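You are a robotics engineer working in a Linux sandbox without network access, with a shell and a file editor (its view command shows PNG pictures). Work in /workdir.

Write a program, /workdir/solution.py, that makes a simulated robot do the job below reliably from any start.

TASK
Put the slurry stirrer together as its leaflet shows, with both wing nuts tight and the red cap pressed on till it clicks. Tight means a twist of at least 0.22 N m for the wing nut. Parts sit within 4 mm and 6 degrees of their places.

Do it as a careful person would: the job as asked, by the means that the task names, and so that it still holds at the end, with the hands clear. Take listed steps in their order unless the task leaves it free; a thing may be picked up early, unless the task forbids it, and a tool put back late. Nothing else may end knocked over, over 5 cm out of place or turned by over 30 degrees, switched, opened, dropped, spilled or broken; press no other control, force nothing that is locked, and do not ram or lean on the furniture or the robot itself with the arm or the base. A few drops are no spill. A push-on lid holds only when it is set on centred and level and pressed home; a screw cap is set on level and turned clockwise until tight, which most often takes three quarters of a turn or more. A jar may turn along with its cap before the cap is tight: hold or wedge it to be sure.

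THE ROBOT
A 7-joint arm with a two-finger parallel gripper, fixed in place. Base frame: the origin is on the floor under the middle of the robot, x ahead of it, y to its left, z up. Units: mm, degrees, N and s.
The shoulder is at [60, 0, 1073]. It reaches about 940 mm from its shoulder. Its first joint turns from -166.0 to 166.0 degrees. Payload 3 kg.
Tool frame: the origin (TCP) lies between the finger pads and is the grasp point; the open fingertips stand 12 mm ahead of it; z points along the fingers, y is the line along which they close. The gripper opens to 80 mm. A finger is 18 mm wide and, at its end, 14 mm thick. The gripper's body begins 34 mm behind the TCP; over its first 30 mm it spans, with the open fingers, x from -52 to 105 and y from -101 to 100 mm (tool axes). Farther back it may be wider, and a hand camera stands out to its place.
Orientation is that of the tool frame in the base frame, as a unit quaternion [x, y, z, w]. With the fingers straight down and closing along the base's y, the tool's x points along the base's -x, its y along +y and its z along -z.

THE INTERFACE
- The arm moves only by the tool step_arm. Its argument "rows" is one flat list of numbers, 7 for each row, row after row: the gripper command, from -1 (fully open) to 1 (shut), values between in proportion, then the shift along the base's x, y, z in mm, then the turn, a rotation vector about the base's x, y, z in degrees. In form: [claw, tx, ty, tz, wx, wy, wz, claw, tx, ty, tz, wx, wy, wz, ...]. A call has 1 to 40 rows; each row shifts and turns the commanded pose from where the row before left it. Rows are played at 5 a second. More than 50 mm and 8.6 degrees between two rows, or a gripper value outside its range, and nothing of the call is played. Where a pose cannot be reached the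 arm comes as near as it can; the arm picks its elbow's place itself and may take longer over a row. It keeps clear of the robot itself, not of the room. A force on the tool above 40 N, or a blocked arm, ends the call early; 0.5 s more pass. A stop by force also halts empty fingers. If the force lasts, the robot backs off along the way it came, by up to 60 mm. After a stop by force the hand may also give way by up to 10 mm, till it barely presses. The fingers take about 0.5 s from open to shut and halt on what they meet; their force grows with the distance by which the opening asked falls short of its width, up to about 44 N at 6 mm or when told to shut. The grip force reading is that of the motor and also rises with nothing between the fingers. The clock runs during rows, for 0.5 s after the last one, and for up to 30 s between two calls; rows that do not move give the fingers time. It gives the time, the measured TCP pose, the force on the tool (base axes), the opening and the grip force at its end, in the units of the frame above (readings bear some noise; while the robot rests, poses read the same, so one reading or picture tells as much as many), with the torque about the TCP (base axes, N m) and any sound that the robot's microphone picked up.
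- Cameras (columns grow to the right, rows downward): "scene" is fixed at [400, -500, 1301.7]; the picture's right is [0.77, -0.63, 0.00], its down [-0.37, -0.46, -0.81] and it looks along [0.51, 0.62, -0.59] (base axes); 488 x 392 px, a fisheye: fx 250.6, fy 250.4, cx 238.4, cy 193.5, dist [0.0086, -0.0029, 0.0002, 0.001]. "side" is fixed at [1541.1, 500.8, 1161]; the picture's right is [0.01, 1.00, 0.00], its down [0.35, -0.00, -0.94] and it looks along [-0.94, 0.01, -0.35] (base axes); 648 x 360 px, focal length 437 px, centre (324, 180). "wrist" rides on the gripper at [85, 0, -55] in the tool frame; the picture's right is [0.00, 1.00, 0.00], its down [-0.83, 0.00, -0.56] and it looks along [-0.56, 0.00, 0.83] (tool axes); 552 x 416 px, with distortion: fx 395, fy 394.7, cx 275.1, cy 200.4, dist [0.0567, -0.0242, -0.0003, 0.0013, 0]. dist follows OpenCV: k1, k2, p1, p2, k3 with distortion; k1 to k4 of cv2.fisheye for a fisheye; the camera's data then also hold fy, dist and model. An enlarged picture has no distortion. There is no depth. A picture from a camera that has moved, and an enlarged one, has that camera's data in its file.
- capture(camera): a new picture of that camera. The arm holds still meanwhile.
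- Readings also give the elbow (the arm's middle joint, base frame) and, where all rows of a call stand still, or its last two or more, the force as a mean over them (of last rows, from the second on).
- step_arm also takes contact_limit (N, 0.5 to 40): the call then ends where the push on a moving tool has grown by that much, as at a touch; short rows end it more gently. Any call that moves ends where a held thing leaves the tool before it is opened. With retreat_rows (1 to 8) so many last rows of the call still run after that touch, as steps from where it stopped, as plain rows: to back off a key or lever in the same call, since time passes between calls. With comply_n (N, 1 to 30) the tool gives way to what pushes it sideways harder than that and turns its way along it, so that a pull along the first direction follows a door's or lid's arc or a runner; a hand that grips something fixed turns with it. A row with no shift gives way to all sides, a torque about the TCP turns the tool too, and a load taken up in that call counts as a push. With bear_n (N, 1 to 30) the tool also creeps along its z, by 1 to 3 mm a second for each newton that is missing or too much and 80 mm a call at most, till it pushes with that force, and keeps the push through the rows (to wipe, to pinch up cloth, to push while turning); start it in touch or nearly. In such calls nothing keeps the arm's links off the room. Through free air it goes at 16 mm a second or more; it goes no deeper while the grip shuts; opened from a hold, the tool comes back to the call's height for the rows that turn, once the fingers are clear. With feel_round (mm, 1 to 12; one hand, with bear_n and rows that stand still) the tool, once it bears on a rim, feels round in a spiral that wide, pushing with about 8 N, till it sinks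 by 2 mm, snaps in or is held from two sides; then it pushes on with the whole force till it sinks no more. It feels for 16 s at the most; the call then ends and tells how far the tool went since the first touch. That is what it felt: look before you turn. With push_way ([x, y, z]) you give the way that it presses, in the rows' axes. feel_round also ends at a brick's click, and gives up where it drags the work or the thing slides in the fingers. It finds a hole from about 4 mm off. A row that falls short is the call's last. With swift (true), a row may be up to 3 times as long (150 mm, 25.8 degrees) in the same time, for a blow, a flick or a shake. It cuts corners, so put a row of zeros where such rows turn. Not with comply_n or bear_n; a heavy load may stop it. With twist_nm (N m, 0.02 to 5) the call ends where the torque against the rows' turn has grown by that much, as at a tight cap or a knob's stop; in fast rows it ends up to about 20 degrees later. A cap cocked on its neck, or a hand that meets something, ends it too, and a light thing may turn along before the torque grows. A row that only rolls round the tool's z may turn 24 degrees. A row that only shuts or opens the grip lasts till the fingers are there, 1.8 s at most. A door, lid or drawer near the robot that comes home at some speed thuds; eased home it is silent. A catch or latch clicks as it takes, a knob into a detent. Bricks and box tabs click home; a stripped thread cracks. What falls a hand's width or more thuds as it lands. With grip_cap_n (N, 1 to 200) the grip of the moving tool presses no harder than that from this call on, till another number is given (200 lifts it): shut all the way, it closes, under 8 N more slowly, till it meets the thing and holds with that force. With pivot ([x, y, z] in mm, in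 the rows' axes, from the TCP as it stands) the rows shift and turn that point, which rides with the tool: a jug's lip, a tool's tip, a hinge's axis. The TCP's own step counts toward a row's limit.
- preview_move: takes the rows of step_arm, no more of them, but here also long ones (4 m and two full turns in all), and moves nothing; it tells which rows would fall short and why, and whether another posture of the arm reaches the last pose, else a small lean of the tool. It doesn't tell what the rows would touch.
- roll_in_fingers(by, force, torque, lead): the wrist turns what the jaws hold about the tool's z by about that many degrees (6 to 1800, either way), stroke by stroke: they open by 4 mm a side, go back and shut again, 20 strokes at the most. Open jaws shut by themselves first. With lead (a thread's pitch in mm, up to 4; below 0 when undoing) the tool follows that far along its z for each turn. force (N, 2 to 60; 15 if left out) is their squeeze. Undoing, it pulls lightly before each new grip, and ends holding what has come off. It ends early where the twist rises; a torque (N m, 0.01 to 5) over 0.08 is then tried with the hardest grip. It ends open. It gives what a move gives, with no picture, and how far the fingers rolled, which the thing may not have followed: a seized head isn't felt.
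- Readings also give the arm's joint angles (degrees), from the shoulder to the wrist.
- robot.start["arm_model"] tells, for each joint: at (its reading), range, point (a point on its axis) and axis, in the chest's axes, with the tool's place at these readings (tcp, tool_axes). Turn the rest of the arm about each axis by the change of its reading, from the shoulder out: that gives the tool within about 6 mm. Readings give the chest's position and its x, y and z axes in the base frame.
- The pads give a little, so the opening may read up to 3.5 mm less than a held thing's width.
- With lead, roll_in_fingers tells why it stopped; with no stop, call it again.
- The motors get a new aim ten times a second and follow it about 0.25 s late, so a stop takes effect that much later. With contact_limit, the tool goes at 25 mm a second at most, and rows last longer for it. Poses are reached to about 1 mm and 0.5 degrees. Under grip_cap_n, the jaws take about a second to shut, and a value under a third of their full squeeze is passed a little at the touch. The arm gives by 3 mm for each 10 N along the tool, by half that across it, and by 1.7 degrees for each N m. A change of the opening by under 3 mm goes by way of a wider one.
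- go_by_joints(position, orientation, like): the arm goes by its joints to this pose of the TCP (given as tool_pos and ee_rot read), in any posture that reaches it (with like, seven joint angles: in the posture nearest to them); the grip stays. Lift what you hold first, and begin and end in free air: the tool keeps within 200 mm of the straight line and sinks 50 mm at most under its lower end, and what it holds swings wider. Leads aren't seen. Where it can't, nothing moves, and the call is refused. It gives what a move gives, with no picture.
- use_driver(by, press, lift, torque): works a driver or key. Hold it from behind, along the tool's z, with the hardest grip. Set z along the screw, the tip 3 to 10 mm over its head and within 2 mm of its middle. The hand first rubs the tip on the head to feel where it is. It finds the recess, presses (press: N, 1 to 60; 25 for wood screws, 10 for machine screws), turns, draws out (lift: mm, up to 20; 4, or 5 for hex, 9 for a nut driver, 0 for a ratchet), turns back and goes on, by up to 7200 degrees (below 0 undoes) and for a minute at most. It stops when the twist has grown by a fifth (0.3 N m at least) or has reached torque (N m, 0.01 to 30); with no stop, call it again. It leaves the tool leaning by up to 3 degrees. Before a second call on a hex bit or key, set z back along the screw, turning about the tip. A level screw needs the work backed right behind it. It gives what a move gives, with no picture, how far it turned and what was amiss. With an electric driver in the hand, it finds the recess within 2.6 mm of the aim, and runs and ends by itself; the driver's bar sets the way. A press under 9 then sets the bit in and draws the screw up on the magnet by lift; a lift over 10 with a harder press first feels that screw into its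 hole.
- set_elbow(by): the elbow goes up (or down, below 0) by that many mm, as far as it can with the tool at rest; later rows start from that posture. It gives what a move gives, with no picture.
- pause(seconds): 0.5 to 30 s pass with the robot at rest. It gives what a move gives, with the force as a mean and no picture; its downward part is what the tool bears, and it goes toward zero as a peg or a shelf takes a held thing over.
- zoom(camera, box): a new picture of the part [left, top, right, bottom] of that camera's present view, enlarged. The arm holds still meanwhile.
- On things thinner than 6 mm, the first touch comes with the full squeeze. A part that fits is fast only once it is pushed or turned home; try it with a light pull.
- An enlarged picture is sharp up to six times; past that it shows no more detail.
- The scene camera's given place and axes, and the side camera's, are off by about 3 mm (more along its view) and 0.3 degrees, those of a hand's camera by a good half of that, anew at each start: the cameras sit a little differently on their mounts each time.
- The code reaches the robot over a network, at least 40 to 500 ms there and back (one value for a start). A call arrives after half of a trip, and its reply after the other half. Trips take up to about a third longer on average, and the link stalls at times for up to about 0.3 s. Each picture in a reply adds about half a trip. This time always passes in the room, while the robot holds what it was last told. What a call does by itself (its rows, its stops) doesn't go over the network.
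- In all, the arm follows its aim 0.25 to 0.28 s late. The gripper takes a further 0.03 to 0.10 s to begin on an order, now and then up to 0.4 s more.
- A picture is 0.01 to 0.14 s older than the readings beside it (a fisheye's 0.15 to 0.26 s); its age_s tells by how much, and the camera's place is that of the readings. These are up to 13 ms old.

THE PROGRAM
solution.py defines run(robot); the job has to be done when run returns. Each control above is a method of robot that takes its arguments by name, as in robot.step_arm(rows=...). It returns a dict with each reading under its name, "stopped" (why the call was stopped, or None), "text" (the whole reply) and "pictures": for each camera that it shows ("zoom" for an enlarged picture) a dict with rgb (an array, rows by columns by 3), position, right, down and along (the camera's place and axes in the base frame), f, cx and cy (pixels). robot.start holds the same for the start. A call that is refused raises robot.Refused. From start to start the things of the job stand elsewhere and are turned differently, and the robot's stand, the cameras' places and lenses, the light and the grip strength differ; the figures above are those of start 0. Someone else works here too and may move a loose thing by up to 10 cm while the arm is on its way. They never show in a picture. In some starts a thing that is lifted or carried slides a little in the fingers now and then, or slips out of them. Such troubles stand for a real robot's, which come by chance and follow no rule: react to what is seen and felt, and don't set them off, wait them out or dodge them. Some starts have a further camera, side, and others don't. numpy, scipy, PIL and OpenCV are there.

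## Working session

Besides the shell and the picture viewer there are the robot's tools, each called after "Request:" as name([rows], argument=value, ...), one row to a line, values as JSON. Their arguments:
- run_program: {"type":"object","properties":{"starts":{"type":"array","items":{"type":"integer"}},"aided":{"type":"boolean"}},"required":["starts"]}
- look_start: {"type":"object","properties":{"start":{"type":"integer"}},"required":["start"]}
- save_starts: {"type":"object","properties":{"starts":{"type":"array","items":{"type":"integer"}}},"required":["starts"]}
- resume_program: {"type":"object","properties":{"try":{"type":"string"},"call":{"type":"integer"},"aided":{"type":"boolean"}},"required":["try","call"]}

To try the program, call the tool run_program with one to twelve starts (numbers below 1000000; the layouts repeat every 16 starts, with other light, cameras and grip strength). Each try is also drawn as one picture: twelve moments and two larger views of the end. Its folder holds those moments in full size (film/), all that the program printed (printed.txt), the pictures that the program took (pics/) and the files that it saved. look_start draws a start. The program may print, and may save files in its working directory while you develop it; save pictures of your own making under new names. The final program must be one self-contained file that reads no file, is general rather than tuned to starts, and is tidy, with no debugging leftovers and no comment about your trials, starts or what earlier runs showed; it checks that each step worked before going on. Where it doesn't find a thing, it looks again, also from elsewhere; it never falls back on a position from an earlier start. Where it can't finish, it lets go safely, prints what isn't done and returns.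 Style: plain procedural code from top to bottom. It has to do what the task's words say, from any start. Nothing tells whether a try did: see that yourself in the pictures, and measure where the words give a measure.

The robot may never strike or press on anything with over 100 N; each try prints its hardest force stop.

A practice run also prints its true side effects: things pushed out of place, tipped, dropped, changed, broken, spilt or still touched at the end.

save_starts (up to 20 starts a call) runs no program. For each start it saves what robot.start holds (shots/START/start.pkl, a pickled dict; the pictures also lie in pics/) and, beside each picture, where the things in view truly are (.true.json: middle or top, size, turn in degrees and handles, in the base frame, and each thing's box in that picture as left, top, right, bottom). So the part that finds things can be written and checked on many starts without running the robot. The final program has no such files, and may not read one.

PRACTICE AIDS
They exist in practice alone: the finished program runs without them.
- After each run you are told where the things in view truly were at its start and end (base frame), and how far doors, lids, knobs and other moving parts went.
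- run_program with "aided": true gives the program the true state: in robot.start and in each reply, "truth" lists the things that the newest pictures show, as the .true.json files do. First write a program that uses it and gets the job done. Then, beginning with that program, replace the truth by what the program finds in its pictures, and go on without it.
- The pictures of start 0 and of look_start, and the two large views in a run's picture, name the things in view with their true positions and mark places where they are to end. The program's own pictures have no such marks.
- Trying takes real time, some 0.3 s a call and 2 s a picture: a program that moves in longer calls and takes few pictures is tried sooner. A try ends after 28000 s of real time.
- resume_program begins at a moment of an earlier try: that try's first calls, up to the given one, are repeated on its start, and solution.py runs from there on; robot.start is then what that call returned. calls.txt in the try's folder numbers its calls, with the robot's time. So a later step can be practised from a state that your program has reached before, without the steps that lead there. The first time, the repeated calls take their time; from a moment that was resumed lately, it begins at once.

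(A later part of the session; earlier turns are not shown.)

```bash
cd /workdir && cat dev/p7_job.py
```

```text
# ---------------------------------------------------------------- taking, carrying and putting on

PITCH, TIGHT, BAR_TOP = 1.25, 0.33, 111.0
SEARCH = [np.zeros(3)] + [apply(turn(z=a), [r, 0, 0]) for r in (1.6, 3.2) for a in (0, 180, 60, 240, 120, 300)]


def track(name, starts, views, spread, axes=np.eye(4), slid=()):
    """Finds a part near the first of some poses; if it isn't clearly there, then near the others too.

    The poses in slid are only tried where the picture makes them likely.
    """
    model = KIT[name]['model']
    first = refine(model, starts[0], views, spread, [name], axes)
    if first[1] > 0.52:
        return first
    others = starts[1:] + slide_to_match(name, model, [*starts, *slid], views[0])[:4]
    best = max((refine(model, start, views, spread, [name], axes) for start in others), default=first,
               key=lambda item: item[1])
    return best if best[1] > first[1] + 0.04 else first


def check_grip():
    """Measures how the held part sits in the fingers; tells how far its axis has moved there."""
    name, grip = STATE['held'], STATE['grip']
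    view = look(apply(STATE['tool'] @ grip, KIT[name]['model']['points']), 6)
    slips = [shift(z=down) for down in (0, 5, 10, 16, 22, 28)]
    slips += [shift(z=5) @ turn(*change) @ shift(z=-5) for sign in (1, -1) for change in sign * np.array(
        [(0, a, 0) for a in (4, 8, 12, 18, 25)] + [(12, 0, 0), (0, 0, 12)])]
    pose, score = track(name, [view['tool'] @ slip @ grip for slip in slips], [view], (3, 2, 3, 3, 8, 5), view['tool'])
    print(name, 'in hand', difference(inv(view['tool']) @ pose, grip), 'score', score)  # DEV
    if score < 0.25:
        raise Trouble('it does not sit in the fingers as it should')
    STATE['grip'] = inv(view['tool']) @ pose
    return np.linalg.norm(apply(STATE['grip'] - grip, [0 * UP, 50 * UP]), axis=1).max()


def last_look(name):
    """Measures a part once more before it is grasped."""
    pose = STATE['poses'][name]
    seen, score = track(name, [pose], [look(apply(pose, KIT[name]['model']['points']))], (5, 5, 1, 2, 2, 5))
    print(name, 'before the grasp', difference(seen, pose), 'score', score)  # DEV
    if score < 0.3 or np.abs(difference(seen, pose)).max() > 8:
        raise Trouble('it is no longer where it was')
    STATE['poses'][name] = seen


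def reach_for(name, grip, width):
    """Brings the open jaws round a part, after a last look from just above, or from aside if it is hidden there."""
    pose = STATE['poses'][name]
    middle, above = apply(pose, KIT[name]['model']['points'].mean(0)), shift(z=55) @ pose @ inv(grip)
    aside = screened(middle, above @ MOUNT, relief(STATE['clutter'])) and go_and_face(middle, 220)
    if aside:
        last_look(name)
    STATE['failed'].append(pose @ inv(grip))
    jaws(width + SPARE)
    travel(above)
    if not aside:
        last_look(name)
    tool = turn(z=difference(STATE['poses'][name], pose)[5]) @ above
    tool[:3, 3] = apply(STATE['poses'][name], inv(grip)[:3, 3])
    settle(shift(z=55) @ tool, 0.8)
    if np.abs(difference(shift(z=55) @ tool, STATE['tool'])).max() > 3:
        print('   off by', difference(shift(z=55) @ tool, STATE['tool']), STATE['reply']['joint angles'])  # DEV
        raise Trouble('the arm does not reach it this way')
    lower_to(tool, 5, 8)
    print(name, 'reached, off by', difference(STATE['tool'], tool), STATE['reply']['ft_force'])  # DEV


def lift():
    """Lifts the held part; a small one is carried on, as low as it can be, to an open spot of the board."""
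    maps, start, options = obstacles(), shift(z=30) @ STATE['tool'], []
    for spot, room in free_spots(maps) if radius_of(KIT[STATE['held']]['model']) < 60 else []:
        there = turn(z=wrap(bearing(spot - SHOULDER) - bearing(start[:3, 3] - SHOULDER))) @ start
        there[:2, 3] = spot[:2]
        if strain(there) < max(0.7, strain(start)):
            ends = crossing([there], maps)
            way, aside = np.linalg.norm((there - start)[:2, 3]), abs(apply(inv(STATE['poses']['stand']), spot)[1])
            options.append((ends[0][2, 3] + 0.1 * way + 0.4 * aside - 1.5 * room, ends))
    move(*min(options, key=lambda option: option[0], default=(0, [start]))[1])


def drag_clear(name):
    """Pushes or drags a part out of a tight place with the shut fingers."""
    tool, stroke = choose_drag(name)
    jaws()
    travel(shift(z=30) @ tool)
    settle(shift(z=30) @ tool, 0.8)
    feel_to(tool, 5)
    print(name, 'drag', apply(inv(STATE['poses']['stand']), STATE['tool'][:3, 3]).round(), attitude(tool).round(), (stroke @ STATE['poses']['stand'][:3, :3]).round(), STATE['reply']['ft_force'])  # DEV
    feel_to(shift(*stroke) @ STATE['tool'], 12)
    print(name, 'dragged', apply(inv(STATE['poses']['stand']), STATE['tool'][:3, 3]).round(), STATE['reply']['ft_force'])  # DEV
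    move(shift(z=60) @ STATE['tool'])


def take(name):
    """Picks a part up, closing on it gently at first."""
    hold = choose_hold(name)
    if hold is None:
        drag_clear(name)
        raise Trouble('it lay too tight to be grasped, and was dragged aside')
    grip, width = hold
    reach_for(name, grip, width)
    tips = apply(STATE['tool'], fingers(round(width))['points'])
    lowest = apply(STATE['poses'][name], KIT[name]['model']['points'])[:, 2].min()
    if tips[:, 2].min() < lowest + 2.2 and not STATE['reply']['stopped']:
        feel_to(shift(z=-4) @ STATE['tool'], 2)
    reading = jaws(squeeze=14)
    print(name, 'grasp width', reading, 'of', width, 'force', STATE['reply']['gripper_force'], STATE['reply']['ft_force'])  # DEV
    if reading > width - 5:
        reading = jaws()
    if not EMPTY < reading < width + 4:
        raise Trouble('the fingers did not close on it')
    STATE['failed'].pop()
    grip = inv(STATE['tool']) @ STATE['poses'].pop(name)
    if abs(grip[1, 2]) < 0.5:
        grip = shift(z=5) @ swing(grip[:3, 2], grip[:3, 2] * [1, 0, 1]) @ shift(z=-5) @ grip
    STATE.update(held=name, grip=grip)
    if reading < width - 5:
        raise Trouble('it turned as the fingers closed')
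    lift()
    print(name, 'lifted', STATE['reply']['grip_width'], STATE['reply']['gripper_force'], 'to', apply(inv(STATE['poses']['stand']), STATE['tool'][:3, 3]).round())  # DEV
    if not screened(STATE['tool'][:3, 3], STATE['tool'] @ MOUNT, relief(STATE['clutter'])):
        check_grip()


def let_go():
    """Opens the jaws a little and lifts the hand clear."""
    name, STATE['held'] = STATE['held'], None
    if name:
        STATE['poses'][name] = STATE['tool'] @ STATE['grip']
    jaws(STATE['reply']['grip_width'] + SPARE)
    move(shift(z=60) @ STATE['tool'])


def set_down():
    """Stands the held part on a free, flat spot, or else back where it was taken from."""
    name, grip = STATE['held'], STATE['grip']
    maps = obstacles()
    goal = best_rest(name, grip, STATE['reply']['grip_width'], maps, free_spots(maps))[1]
    tool = (STATE['taken'] if goal is None else goal) @ inv(grip)
    if angle((tool @ grip)[:3, 2], UP) > 20:
        STATE['tried'].append((tool @ grip)[2, :3])
    travel(shift(z=30) @ tool)
    feel_to(shift(z=-20) @ tool, 3)
    print(name, 'set down; planned', goal is not None, 'up', (tool @ grip)[2, :3], 'lowest', apply(STATE['tool'] @ grip, KIT[name]['model']['points'])[:, 2].min() - STATE['floor'])  # DEV
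    let_go()


def approach(name, goal):
    """Turns the held part like its goal and carries it round the stirrer, low, to the side from which it goes in."""
    stand = STATE['poses']['stand']
    start, end = (apply(inv(stand), pose[:3, 3]) for pose in (STATE['tool'], goal))
    first = wrap(bearing(start) + 90)
    last = KIT[name].get('entry', first)
    arc = np.linspace((np.linalg.norm(start[:2]), first), (140, last), 1 + int(np.ceil(abs(last - first) / 30)))
    places = [apply(turn(z=heading), [0, -radius, start[2]]) for radius, heading in arc]
    route = [pose for pose in (shift(*stand[:3, :3] @ (place - end)) @ goal for place in places) if strain(pose) < 0.7]
    if route and np.linalg.norm((start - end)[:2]) > 60:
        move(*crossing(route, obstacles()))


def aim(name):
    """Hovers over a part's seat and measures the grip and, if it is in sight, the seat.

    Gives the hand's pose for the seated part.
    """
    under, tip, depth, _ = KIT[name]['seat']
    model, base = KIT[under]['model'], STATE['poses'][under]
    for _ in range(3):
        cost, heading = best_seat(name, STATE['grip'], STATE['reply']['grip_width'], obstacles())
        if cost == np.inf:
            break
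        hover = shift(z=depth + 25) @ seat_of(name, heading) @ inv(STATE['grip'])
        approach(name, hover)
        travel(hover)
        if check_grip() > 3:
            continue
        view = look(apply(base, model['points'] if name in ORDER[:3] else [tip, np.subtract(tip, 25 * UP)]), 15)
        count = len(visible_edges(model, inv(camera_of(view)) @ base, view, 5, screens_of(view, [under]))[0])  # DEV
        if len(visible_edges(model, inv(camera_of(view)) @ base, view, 5, screens_of(view, [under]))[0]) > 70:
            seen, score = refine(model, base, [view], (2, 2, 0.3, 0.1, 0.1, 1), [under], first_reach=40)
            print(name, 'base', under, difference(seat_of(name, heading, seen), seat_of(name, heading)), count, 'score', score)  # DEV
            if score < 0.2:
                raise Trouble(f'the {under} is no longer where it was')
            base = seen
        return seat_of(name, heading, base) @ inv(STATE['grip'])
    raise Trouble('it has shifted in the fingers')


def start_thread():
    """Turns the held nut half round on its stud; tells whether the thread then holds against a light pull."""
    pivot = (STATE['tool'] @ STATE['grip'] - STATE['tool'])[:3, 3]
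    play([[0, 0, -1.5, 0, 0, 0]])
    print('thread push', STATE['reply']['ft_force'])  # DEV
    play([[0, 0, -PITCH / 48, 0, 0, -7.5]] * 24, pivot=[float(number) for number in pivot], twist_nm=0.25)
    print('thread turned', STATE['reply']['ft_force'], STATE['reply']['ft_torque'])  # DEV
    play([[0, 0, 2, 0, 0, 0]] * 2)
    pull = -note(STATE['robot'].pause(seconds=1))['mean force'][2]
    print('thread pull', -pull)  # DEV
    play([[0, 0, -2.5, 0, 0, 0]])
    return pull > 1.5


def feel_in(name, tool):
    """Lowers the hand to a pose, feeling for the way in where the held part catches; tells whether it got there."""
    depth = KIT[name]['seat'][2]
    settle(shift(z=depth + 6) @ tool, 0.3)
    for offset in SEARCH:
        goal = shift(*offset) @ tool
        if offset.any():
            move(shift(z=STATE['tool'][2, 3] + 3 - goal[2, 3]) @ goal)
        short = feel_to(shift(z=-7) @ goal) - 7
        print(name, 'insert', offset[:2], 'short', short, 'off', difference(STATE['tool'], tool), STATE['reply']['ft_force'])  # DEV
        if not STATE['reply']['stopped'] or short < -4:
            break
        if short < (5 if depth > 20 else 3):
            return True
    return False


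def insert(name):
    """Puts the held part on its seat and centres it in its play; a nut is started on its thread."""
    for _ in range(3):
        tool = aim(name)
        if feel_in(name, tool):
            play([[*(apply(STATE['poses']['stand'], PLACES[name]) - seat_of(name)[:3, 3])[:2], 0, 0, 0, 0]])
            if 'nut' not in name or start_thread():
                return
        rise = KIT[name]['seat'][2] + 20 + tool[2, 3] - STATE['tool'][2, 3]
        if feel_to(shift(z=rise) @ STATE['tool'], 12) < -5:
            break
    raise Trouble('it does not go on')


def tighten():
    """Turns the held nut on by small steps; tells whether it came to resist steadily with more than is asked for."""
    torques = []
    while len(torques) < 28 and roll(STATE['tool']) > -140 and sum(torques[-4:]) < 4 * TIGHT:
        torques.append(play([[0, 0, 0, 0, 0, -3], STILL, STILL])['ft_torque'][2])
    print('   tighten', np.array(torques), STATE['reply']['grip_width'], STATE['reply']['ft_force'])  # DEV
    return sum(torques[-4:]) >= 4 * TIGHT


def run_down(name):
    """Screws a started nut down by half turns until it is tight, holding its hub so that the pads drive its wings."""
    nut = STATE['poses'][name]
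    nut = STATE['poses'][name] = shift(*nut[:3, 3]) @ turn(z=bearing(nut[:3, 0]))
    over = STATE['floor'] + BAR_TOP + 17 - nut[2, 3]
    grips = [inv(turn(z=heading) @ shift(z=over) @ DOWN) for heading in (0, 180)]
    reach_for(name, min(grips, key=lambda grip: abs(roll(nut @ inv(grip)) - 50)), 42)
    for _ in range(18):
        if not 14 < jaws() < 22:
            raise Trouble('the fingers lost the nut')
        rows = int(np.ceil((roll(STATE['tool']) + 90) / 22.5))
        stopped = play([[0, 0, 0, 0, 0, -(roll(STATE['tool']) + 90) / rows]] * rows, twist_nm=0.13)['stopped']
        print('stroke w', STATE['reply']['grip_width'], apply(inv(STATE['poses']['stand']), STATE['tool'][:3, 3]), STATE['reply']['ft_force'], STATE['reply']['ft_torque'])  # DEV
        if stopped and tighten():
            STATE['poses'][name] = STATE['tool'] @ shift(z=17) @ DOWN @ turn(z=35)
            return
        jaws(42 + SPARE)
        if roll(STATE['tool']) < -30:
            play([[0, 0, 0, 0, 0, 22.5]] * 8)
    raise Trouble('it does not get tight')


def clicked():
    return 'snap' in STATE['heard'] or 'click' in STATE['heard']


def press_cap():
    """Presses the held cap down until it has clicked."""
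    pushed = 0
    while not clicked():
        if pushed > 20 or STATE['reply']['ft_force'][2] > 28:
            play([[0, 0, pushed, 0, 0, 0]])
            raise Trouble('it did not click')
        pushed += 1.5
        play([[0, 0, -1.5, 0, 0, 0], STILL])
    play([[0, 0, -2, 0, 0, 0], STILL])
    print('cap pressed', pushed, STATE['reply']['ft_force'])  # DEV
    play([[0, 0, pushed + 2, 0, 0, 0]])


# ---------------------------------------------------------------- checking, and the job as a whole

PLACES = {'bowl': (0, 0, 11.8), 'paddle': (0, 0, 15.5), 'bar': (0, 0, POST_TOP), 'first nut': (-POST_X, 0, BAR_TOP),
          'second nut': (POST_X, 0, BAR_TOP), 'crank': (0, 0, 113.5), 'cap': (0, 0, 129.5)}


def in_place(name, higher=0):
    """Whether a part sits where the leaflet has it, or up to so much higher."""
    if name not in STATE['poses']:
        return False
    pose = inv(STATE['poses']['stand']) @ STATE['poses'][name]
    offset = pose[:3, 3] - PLACES[name]
    return np.linalg.norm(offset - np.clip(offset[2], 0, higher) * UP) < 3.5 and angle(pose[:3, 2], UP) < 5.5


def inspect(name):
    """Looks over the stirrer from two sides and measures its parts anew, the named one too if it is on its seat."""
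    stand, views, near = STATE['poses']['stand'], [], []
    pose = STATE['poses'].setdefault(name, seat_of(name))
    for side in (1, -1):
        other = camera_of(views[0])[:3, 2] if views else None
        if go_and_face(apply(stand, 70 * UP), 320, stand[:3, :3] @ [0.35 * side, 0.6, -1], other=other):
            views.append(look(apply(stand, STAND['points']), 20))
            near.append(look(apply(pose, KIT[name]['model']['points']), 15))
    seen, score = refine(STAND, stand, views, (5, 5, 0.1, 0.01, 0.01, 3), ['stand'])
    print('stand', difference(seen, stand), 'score', score)  # DEV
    if score < 0.3:
        del STATE['poses'][name]
        find_stand()
        raise Trouble('the stand has moved')
    put_stand(seen)
    for part in STATE['seats']:
        found, score = refine(KIT[part]['model'], STATE['poses'][part], views, (2, 2, 0.5, 1, 1, 3), [part])
        print('   ', part, difference(found, STATE['poses'][part]), 'score', score)  # DEV
        if score > 0.3:
            STATE['poses'][part], STATE['seats'][part] = found, inv(seen) @ found
    rises = (0, 3.5, 7) if 'nut' in name else (0,)
    starts = [pose] + [shift(*apply(seen, PLACES[name] + rise * UP) - pose[:3, 3]) @ pose for rise in rises]
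    turned = [start @ turn(z=heading) for start in starts for heading in range(10, 360, 10)]
    pose, score = track(name, starts, near, (3, 3, 3, 4, 4, 6), slid=turned)
    print(name, 'inspected at', apply(inv(seen), pose[:3, 3]), 'tilt', angle(pose[:3, 2], UP), 'yaw', bearing((inv(seen) @ pose)[:3, 0]), 'score', score)  # DEV
    STATE['poses'][name] = pose
    if score < 0.36:
        del STATE['poses'][name]


def put_on(name):
    """Does the next thing that a part needs; tells whether it is then in its place, and fast if it has to be."""
    if name not in STATE['poses']:
        survey([name])
    if name not in STATE['poses']:
        raise Trouble('it is nowhere to be seen')
    if 'nut' in name and in_place(name, 9):
        run_down(name)
        let_go()
        inspect(name)
        return in_place(name) and STATE['poses'][name][2, 3] < STATE['floor'] + BAR_TOP + 2
    if in_place(name) and (name != 'cap' or clicked()):
        return True
    STATE['heard'] = ''
    take(name)
    if best_seat(name, STATE['grip'], STATE['reply']['grip_width'], obstacles())[0] == np.inf:
        set_down()
        find(name, [apply(STATE['poses'].pop(name), KIT[name]['model']['points']).mean(0)])
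        return False
    insert(name)
    if name == 'cap':
        press_cap()
    let_go()
    inspect(name)
    return 'nut' not in name and in_place(name)


def free_hand():
    """Sets down what the hand holds, unless that is stuck fast, and lifts the hand clear."""
    if STATE['held'] and feel_to(shift(z=45) @ STATE['tool'], 6) > -5:
        set_down()
    else:
        let_go()


def persist(step, what):
    """Repeats a step until it tells that it worked; the step learns whether the last try ended in trouble."""
    troubles, troubled = [], False
    for _ in range(24):
        try:
            if step(troubled):
                return
            troubled = False
        except (Trouble, STATE['robot'].Refused) as trouble:
            print(f'The {what}: {trouble}.')
            troubles, troubled = [*troubles, str(trouble)], True
            if troubles[-6:] == [str(trouble)] * 6:
                break
    raise Trouble(f'the {what} could not be dealt with')


def get_ready(_):
    find_stand()
    calibrate()
    survey(ORDER)
    return True


def fit_part(name, troubled):
    if troubled:
        free_hand()
        STATE['poses'].pop(name, None)
        inspect(name)
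    if not put_on(name):
        return False
    seat = inv(STATE['poses']['stand']) @ STATE['poses'][name]
    yaw = bearing(seat[:3, 0])
    STATE['seats'][name] = seat @ turn(z={'bowl': -yaw, 'paddle': wrap(yaw, 90) - yaw}.get(name, 0))
    put_stand(STATE['poses']['stand'])
    STATE.update(failed=[], tried=[])
    print('DONE', name)  # DEV
    return True


def run(robot):
    STATE.update(robot=robot, mount=MOUNT, bias=np.zeros(6), gains=NEUTRAL, claw=-1.0, held=None, poses={}, seats={},
                 clutter=np.zeros((0, 3)), floor=TABLE_GUESS, board=np.zeros((CELLS, CELLS)), failed=[], tried=[],
                 heard='', overrun=0)
    note(robot.start)
    try:
        persist(get_ready, 'stand')
        for name in ORDER:
            persist(functools.partial(fit_part, name), name)
    except Trouble as trouble:
        print(f'Stopping: {trouble}.')
        for release in (free_hand, let_go):
            with contextlib.suppress(Trouble, robot.Refused):
                release()
    missing = [name for name in ORDER if name not in STATE['seats'] or not in_place(name)]
    print('Not done: ' + ', '.join(missing) if missing else 'The stirrer is put together.')
```

```bash
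cd /workdir && cat dev/p1_geom.py dev/p2_kit.py dev/p3_fit.py
```

```text
"""Puts the slurry stirrer together: bowl, paddle, bar, two wing nuts, crank and cap.

Every part is found and measured by fitting its shape to the edges in the hand camera's pictures. It is taken with the
best hold that there is room for, stood upright first if need be, felt on to its seat, and looked at again there.
"""
import contextlib
import functools
import itertools

import cv2
import numpy as np
from scipy.spatial import ConvexHull, cKDTree
from scipy.spatial.transform import Rotation

STATE = {}
STILL, NEUTRAL = np.zeros(6), np.ones(3)
UP = np.array([0.0, 0.0, 1.0])
SHOULDER = np.array([60.0, 0.0, 1073.0])


class Trouble(Exception):
    """A step went wrong and has to be begun again."""


# ---------------------------------------------------------------- frames (4 x 4 matrices, mm and degrees)


def shift(x=0.0, y=0.0, z=0.0):
    frame = np.eye(4)
    frame[:3, 3] = x, y, z
    return frame


def turn(x=0.0, y=0.0, z=0.0):
    """The turn by a rotation vector."""
    frame = np.eye(4)
    frame[:3, :3] = cv2.Rodrigues(np.radians([x, y, z]))[0]
    return frame


def nudge(six):
    return shift(*six[:3]) @ turn(*six[3:6])


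def inv(frame):
    back = np.eye(4)
    back[:3, :3] = frame[:3, :3].T
    back[:3, 3] = -frame[:3, 3] @ frame[:3, :3]
    return back


def apply(frame, points):
    return np.asarray(points, float) @ frame[:3, :3].T + frame[:3, 3]


def unit(vectors):
    return vectors / (np.linalg.norm(vectors, axis=-1, keepdims=True) + 1e-12)


def rotvec(frame):
    return Rotation.from_matrix(frame[:3, :3]).as_rotvec(degrees=True)


def angle(a, b):
    return float(np.degrees(np.arccos(np.clip(unit(np.asarray(a, float)) @ unit(np.asarray(b, float)), -1, 1))))


def swing(a, b):
    """The shortest turn that takes direction a to direction b."""
    return turn(*unit(np.cross(a, b) + [1e-9, 0, 0]) * angle(a, b))


def bearing(vector):
    return float(np.degrees(np.arctan2(vector[1], vector[0])))


def wrap(degrees, period=360):
    return (degrees + period / 2) % period - period / 2


# ---------------------------------------------------------------- shapes: a solid is a stack of closed rings of points


def lathe(profile, x=0.0, sides=32):
    """A round solid about a vertical axis at x; the profile lists (radius, height), going up on the outside."""
    a = np.arange(sides) * 2 * np.pi / sides
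    return np.array([np.c_[x + r * np.cos(a), r * np.sin(a), np.full(sides, z)] for r, z in profile])


def prism(corners, low, high):
    """An upright prism over a convex outline, given counter-clockwise."""
    rim = np.array(corners, float)
    middle = np.tile(rim.mean(0), (len(rim), 1))
    return np.array([np.c_[ring, np.full(len(rim), z)] for ring, z in
                     ((middle, low), (rim, low), (rim, high), (middle, high))])


def block(x0, x1, y0, y1, z0, z1):
    return prism([(x0, y0), (x1, y0), (x1, y1), (x0, y1)], z0, z1)


def fin(corners, thickness, heading):
    """An upright plate whose outline is given as (radius, height)."""
    return apply(turn(z=heading) @ turn(x=90), prism(corners, -thickness / 2, thickness / 2))


def surface(solids, spacing):
    """Points all over the solids, no more than spacing apart."""
    def between_rows(a, b):
        return np.linspace(a, b, 2 + int(np.linalg.norm(b - a, axis=-1).max() / spacing))
    points = [between_rows(ring, np.roll(ring, -1, 0)).reshape(-1, 3)
              for rings in solids for low, high in zip(rings, rings[1:]) for ring in between_rows(low, high)]
    points = np.concatenate(points)
    return points[np.sort(np.unique(np.round(points / (0.6 * spacing)), axis=0, return_index=True)[1])]


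def build(solids, spacing=2):
    """A shape: the solids' surface points and faces, and their edges with the normals of the faces on either side."""
    faces, edges = [], []
    for rings in solids:
        after = np.roll(rings, -1, 1)
        normals = unit(np.cross(after[1:] - rings[:-1], rings[1:] - after[:-1]))
        faces.append(np.stack([rings[:-1], after[:-1], after[1:], rings[1:], normals], 2).reshape(-1, 5, 3))
        padded = np.concatenate([-normals[:1], normals, -normals[-1:]])
        edges.append(np.stack([rings, after, padded[:-1], padded[1:]], 2).reshape(-1, 4, 3))
        edges.append(np.stack([rings[:-1], rings[1:], np.roll(normals, 1, 1), normals], 2).reshape(-1, 4, 3))
    faces, edges = np.concatenate(faces), np.concatenate(edges)
    bend = (edges[:, 2] * edges[:, 3]).sum(1)
    real = (bend < 0.99999) & (np.linalg.norm(edges[:, 0] - edges[:, 1], axis=1) > 1e-6)
    return {'solids': solids, 'points': surface(solids, spacing), 'faces': faces, 'edges': edges[real],
            'crease': bend[real] < 0.9}


# ---------------------------------------------------------------- the kit; each part's origin is under its axis

POST_X, PLATE_TOP, POST_TOP, STUD_TOP = 102.0, 10.1, 97.0, 120.0

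STAND = build([block(-120, 120, -72, 72, 0, PLATE_TOP),
               lathe([(67.4, PLATE_TOP), (67.4, 16.7), (61, 16.7), (61, PLATE_TOP)], sides=48)]
              + [lathe([(9, PLATE_TOP), (9, POST_TOP), (3.9, POST_TOP), (3.9, 117), (3, STUD_TOP), (0, STUD_TOP)], x)
                 for x in (-POST_X, POST_X)])
BOWL = build([lathe([(0, 0), (56, 0), (77.3, 72.3), (74.7, 72.6), (53.5, 3.5), (0, 3.5)], sides=48),
              lathe([(3.8, 3.5), (3.8, 55), (1.6, 58), (0, 58)], sides=16)])
PADDLE = build([lathe([(0, 0), (9.5, 0), (9.5, 60), (6, 66), (6, 98.5), (0, 98.5)]),
                block(-3.8, 3.8, -3.8, 3.8, 98.5, 114.8), lathe([(3, 114.8), (3, 121), (1.8, 123), (0, 123)], sides=20)]
               + [fin([(8, 0), (45.8, 0), (52.8, 28.2), (40, 36), (8, 36)], 3.9, a) for a in (0, 90, 180, 270)])
BAR = build([block(-120, 120, -19, 19, 0, 14)]
            + [lathe([(r, 14), (r - 1, 13)], x, 24) for x, r in ((-POST_X, 5), (0, 7.6), (POST_X, 5))])
NUT = build([lathe([(4.4, 0), (9, 0), (9, 13), (4.4, 13), (4.4, 0)])]
            + [fin([(7, 2.3), (16, 6), (21, 15.6), (21, 23), (17.2, 25.6), (11, 24.1), (7.4, 12)], 4.9, a)
               for a in (0, 180)])
CRANK = build([block(-10.9, 10.9, -10.9, 10.9, 0, 15.5), block(10.9, 64, -8, 8, 0, 5.6),
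               lathe([(6.6, 5.6), (9.5, 33.3), (8.5, 42.6), (4.7, 46), (0, 46)], 55),
               apply(turn(z=45), lathe([(7, 15.5), (5.8, 14.5)], sides=4))])
HUB, KNOB = build(CRANK['solids'][:1]), build(CRANK['solids'][2:3])
CAP = build([lathe([(0, 9), (3.2, 9), (3.2, 0), (11, 0), (11, 15), (7, 18), (0, 18)])])

ANY = range(0, 360, 15)


def level(*headings):
    return [turn(z=heading)[:3, 0] for heading in headings]


# colour: hue and its leeway, least and most saturation; share: how much of the part has it, at the least
# thinnest: the narrowest patch of that colour that counts
# heights: how far over the board it may lie
# entry: the side of the stand, counted from its front, from which it is brought in
# rests: which of the part's directions may point up as it lies about, and after how many degrees it looks the same
# holds: the middle of the contact, how far ahead of the TCP that is, the lines along which the jaws may close,
#        the width there, how far the jaws may be askew, and what speaks against this hold
# seat: the part it goes on, the tip that guides it (in that part's frame), how far its base ends below that tip,
#       and its headings there
KIT = {
    'stand': dict(model=STAND, colour=(150, 30, 0.3, 1), share=0.2, thinnest=8, rests=[(UP, 180)]),
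    'bowl': dict(model=BOWL, colour=(241, 18, 0.45, 1), share=0.5, thinnest=9, entry=0,
                 rests=[(UP, 1), ((0.35, 0, 1), 360), ((0.8, 0, 1), 360), ((1, 0, 0.29), 360)],
                 holds=[((0, 0, 52), 0, level(*ANY[:12]), 7.6, 0, 0)],
                 seat=('stand', (0, 0, 16.7), 4.9, ANY)),
    'paddle': dict(model=PADDLE, colour=(328, 22, 0.4, 1), share=0.25, thinnest=2, entry=0,
                   rests=[(UP, 90), ((0.5, 0.5, 1), 360), ((1, 1, 0.5), 360), ((1, 1, -0.52), 360)],
                   holds=[((0, 0, 91), 3, level(*ANY[:12]), 12, 0, 0), ((0, 0, 50), 0, level(*ANY[:12]), 19, 0, 20)],
                   seat=('bowl', (0, 0, 58), 54.5, (0, 90, 180, 270))),
    'bar': dict(model=BAR, colour=(23, 11, 0.3, 0.68), share=0.45, thinnest=9, heights=(0, 90),
                rests=[(UP, 180), ((0, 0.35, 1), 360), ((0.4, 0, 1), 360), ((0, 1, 0), 180)],
                holds=[((x, 0, 7), 7, level(90), 38, 10, abs(x) / 4) for x in (0, -35, 35, -70, 70, -90, 90)]
                + [((x, 0, 7), 7, [UP], 14, 10, 40) for x in (-60, 60)],
                seat=('stand', (0, 0, 138.5), 41.5, (0, 180))),
    'first nut': dict(model=NUT, colour=(44, 22, 0.5, 1), share=0.15, thinnest=2, entry=-90,
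                      rests=[(UP, 180), ((0.3, 1, 0), 360), ((-0.3, 1, 0), 360), ((0, 0.9, -0.5), 360), (-UP, 180)],
                      holds=[((0, 0, 19), 2, level(0), 42, 20, 0), ((0, 0, 13), 2, level(0), 42, 20, 12),
                             ((0, 0, 19), 2, level(-15, 15), 42, 0, 20), ((0, 0, 11.5), 2, [UP], 23, 0, 40),
                             ((0, 0, 6.5), 17, [UP], 13, 0, 40)]
                      + [((x, 0, 19), 7, level(90), 5, 20, 35) for x in (-17, 17)]
                      + [((0, 0, 8), 7, level(90 + a), 18, 20, 8 + abs(a) / 2) for a in range(-45, 46, 15)],
                      seat=('stand', (-POST_X, 0, STUD_TOP), 2, ANY)),
    'crank': dict(model=CRANK, colour=(0, 180, 0, 0.22), share=0.3, thinnest=5,
                  rests=[(up, 360) for up in (UP, (-0.1, 1, 0), (-0.1, -1, 0), (0.45, 0, -0.9), (-1, 0, 0), (1, 0, 0))],
                  holds=[((0, 0, 8), 6, level(90), 21.8, 10, 0), ((0, 0, 12), 8, level(0), 21.8, 0, 15),
                         ((55, 0, 33), 3, level(*ANY[:12]), 19, 0, 40)],
                  seat=('paddle', (0, 0, 123), 24.5, (0,))),
    'cap': dict(model=CAP, colour=(0, 8, 0.42, 1), share=0.4, thinnest=5, rests=[(UP, 1), (-UP, 1), ((0, 1, 0), 360)],
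                holds=[((0, 0, 9), 7, level(*ANY[:12]), 22, 10, 0)],
                seat=('paddle', (0, 0, 123), 7.5, ANY)),
}
KIT['second nut'] = dict(KIT['first nut'], entry=90, seat=('stand', (POST_X, 0, STUD_TOP), 2, ANY))
ORDER = ('bowl', 'paddle', 'bar', 'first nut', 'second nut', 'crank', 'cap')


# ---------------------------------------------------------------- fitting shapes to the edges in pictures


def make_view(picture, tool, width):
    """A picture made ready for fitting; tool is the pose of the hand that took it, and width its opening."""
    rgb = cv2.GaussianBlur(picture['rgb'].astype(np.float32), (0, 0), 0.9)
    tone = np.log(rgb + 0.25 * rgb.mean() + 3)
    slopes = [cv2.Sobel(tone, cv2.CV_32F, *order, scale=0.125) for order in ((1, 0), (0, 1))]
    return {'rgb': rgb, 'slopes': slopes, 'tool': tool, 'jaws': width, 'f': picture['f'],
            'centre': np.array([picture['cx'], picture['cy']]) - 0.5, 'size': np.array(rgb.shape[1::-1])}


def camera_of(view):
    return view['tool'] @ STATE['mount']


def pixels(view, points):
    """Where points given in the camera's frame show in the picture."""
    return view['centre'] + view['f'] * points[..., :2] / np.maximum(points[..., 2:], 5.0)


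def sample(image, places):
    places = places.astype(np.float32)
    return cv2.remap(image, places[..., 0], places[..., 1], cv2.INTER_LINEAR, borderMode=cv2.BORDER_REPLICATE)


def hidden(points, eye, model):
    """Which of the points a shape hides from the eye (all in the shape's frame)."""
    corners, normals = model['faces'][:, :4] - eye, model['faces'][:, 4]
    depth = (corners[:, 0] * normals).sum(1)
    corners, normals, depth = corners[depth < 0], normals[depth < 0], depth[depth < 0]
    rays = points - eye
    behind = rays @ normals.T < depth - 0.15
    for k in range(4):
        behind &= rays @ np.cross(corners[:, k], corners[:, (k + 1) % 4]).T <= 1e-6
    return behind.any(1)


def visible_edges(model, pose, view, spacing, screens=()):
    """Points along the edges that the view shows of a shape, and the edges' normals in the picture.

    pose is the shape's frame as the camera has it; screens are (shape, pose) that may stand in the way.
    """
    eye = inv(pose)[:3, 3]
    edges = model['edges']
    facing = np.einsum('nij,nj->ni', edges[:, 2:], eye - edges[:, 0]) > 0
    edges = edges[(facing[:, 0] != facing[:, 1]) | (model['crease'] & facing[:, 0])]
    ends = pixels(view, apply(pose, edges[:, :2]))
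    course = ends[:, 1] - ends[:, 0]
    length = np.minimum(np.linalg.norm(course, axis=1), 3000) + 1e-9
    total = np.cumsum(length)
    marks = np.arange(spacing / 2, total[-1], spacing)
    which = np.searchsorted(total, marks)
    share = ((total[which] - marks) / length[which])[:, None]
    points = edges[which, 0] * share + edges[which, 1] * (1 - share)
    normals = unit(course[which])[:, ::-1] * [1, -1]
    seen = apply(pose, points)
    places = pixels(view, seen)
    keep = (seen[:, 2] > 20) & (places > 4).all(1) & (places < view['size'] - 5).all(1)
    for shape, frame in [(model, pose), *screens]:
        back = inv(frame)
        keep[keep] = ~hidden(apply(back, seen[keep]), back[:3, 3], shape)
    return points[keep], normals[keep]


def edge_strength(view, places, normals):
    """From 0 to 1: how clear an edge with the given normal the picture has at each place."""
    dx, dy = (sample(slope, places) for slope in view['slopes'])
    nx, ny = normals[:, 0, None, None], normals[:, 1, None, None]
    across, along = np.linalg.norm(dx * nx + dy * ny, axis=-1), np.linalg.norm(dy * nx - dx * ny, axis=-1)
    excess = np.maximum(across - 1.5 * along, 0)
    return excess / (excess + 0.035)


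def nearest_edges(view, places, normals, reach):
    """For each place, the offset along its normal to the likeliest edge in the picture, and that edge's strength."""
    steps = np.arange(-np.ceil(reach) - 1, np.ceil(reach) + 2)
    strength = edge_strength(view, places[:, None] + steps[None, :, None] * normals[:, None], normals)
    before, here, after = strength[:, :-2], strength[:, 1:-1], strength[:, 2:]
    merit = np.where((here >= before) & (here > after), here, 0) * np.exp(-(steps[1:-1] / reach) ** 2)
    best = (np.arange(len(places)), merit.argmax(1))
    fine = 0.5 * (after[best] - before[best]) / np.maximum(2 * here[best] - before[best] - after[best], 1e-6)
    return steps[1:-1][best[1]] + np.clip(fine, -0.5, 0.5), np.where(merit[best] > 0, here[best], 0)


def fit(model, views, placed, spread, reaches, screens, values=None):
    """Adjusts parameters so that a shape's edges fall on those in the views.

    placed(parameters, view) gives the shape's frame as that view's camera has it, and spread tells how far each
    parameter may be from zero. Gives the parameters and the share of the shape's edges that were found.
    """
    spread, score = np.array(spread, float), 0.0
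    values = np.zeros(len(spread)) if values is None else values
    for reach in reaches:
        slopes, misses, weights = [], [], []
        for view in views:
            pose = placed(values, view)
            points, normals = visible_edges(model, pose, view, 5, screens(view))
            if len(points) < 5:
                continue
            places = pixels(view, apply(pose, points))
            miss, weight = nearest_edges(view, places, normals, reach)
            moved = [pixels(view, apply(placed(values + step, view), points)) for step in 1e-3 * np.eye(len(spread))]
            slopes.append(((np.array(moved) - places) * normals).sum(-1).T * 1e3)
            misses.append(miss)
            weights.append(weight)
        if not slopes:
            return values, 0.0
        slopes, misses, weights = np.concatenate(slopes), np.concatenate(misses), np.concatenate(weights)
        change = np.zeros(len(spread))
        for tolerance in (0.6 * reach, 0.35 * reach, 0.25 * reach):
            trust = 0.2 * weights ** 2 / (1 + ((misses - slopes @ change) / tolerance) ** 2) / max(tolerance, 0.7) ** 2
            change = np.linalg.solve((slopes.T * trust) @ slopes + np.diag(spread ** -2),
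                                     slopes.T @ (trust * misses) - values * spread ** -2)
        values = values + change
        score = float(np.mean(weights * np.exp(-((misses - slopes @ change) / 1.5) ** 2)))
    return values, score


def screens_of(view, but=()):
    """The shapes that may hide things in a view, with their frames as its camera has them."""
    poses = dict(STATE['poses'])
    if STATE['held']:
        poses[STATE['held']] = view['tool'] @ STATE['grip']
    shapes = [(KIT[name]['model'], pose) for name, pose in poses.items() if name not in but]
    shapes.append((fingers(round(view['jaws'])), view['tool']))
    return [(shape, inv(camera_of(view)) @ pose) for shape, pose in shapes]


def refine(model, pose, views, spread, but, axes=np.eye(4), first_reach=20):
    """Fits a shape near a pose, shifting and turning it along the given axes; gives the pose and the fit's score."""
    middle = axes.copy()
    middle[:3, 3] = apply(pose, model['points'].mean(0))
    local = inv(middle) @ pose
    reaches = [reach for reach in (40, 28, 20, 14, 10, 7, 5, 4, 3, 2) if reach <= first_reach]
    values, score = fit(model, views, lambda six, view: inv(camera_of(view)) @ middle @ nudge(six) @ local,
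                        spread, reaches, lambda view: screens_of(view, but))
    return middle @ nudge(values) @ local, score
```

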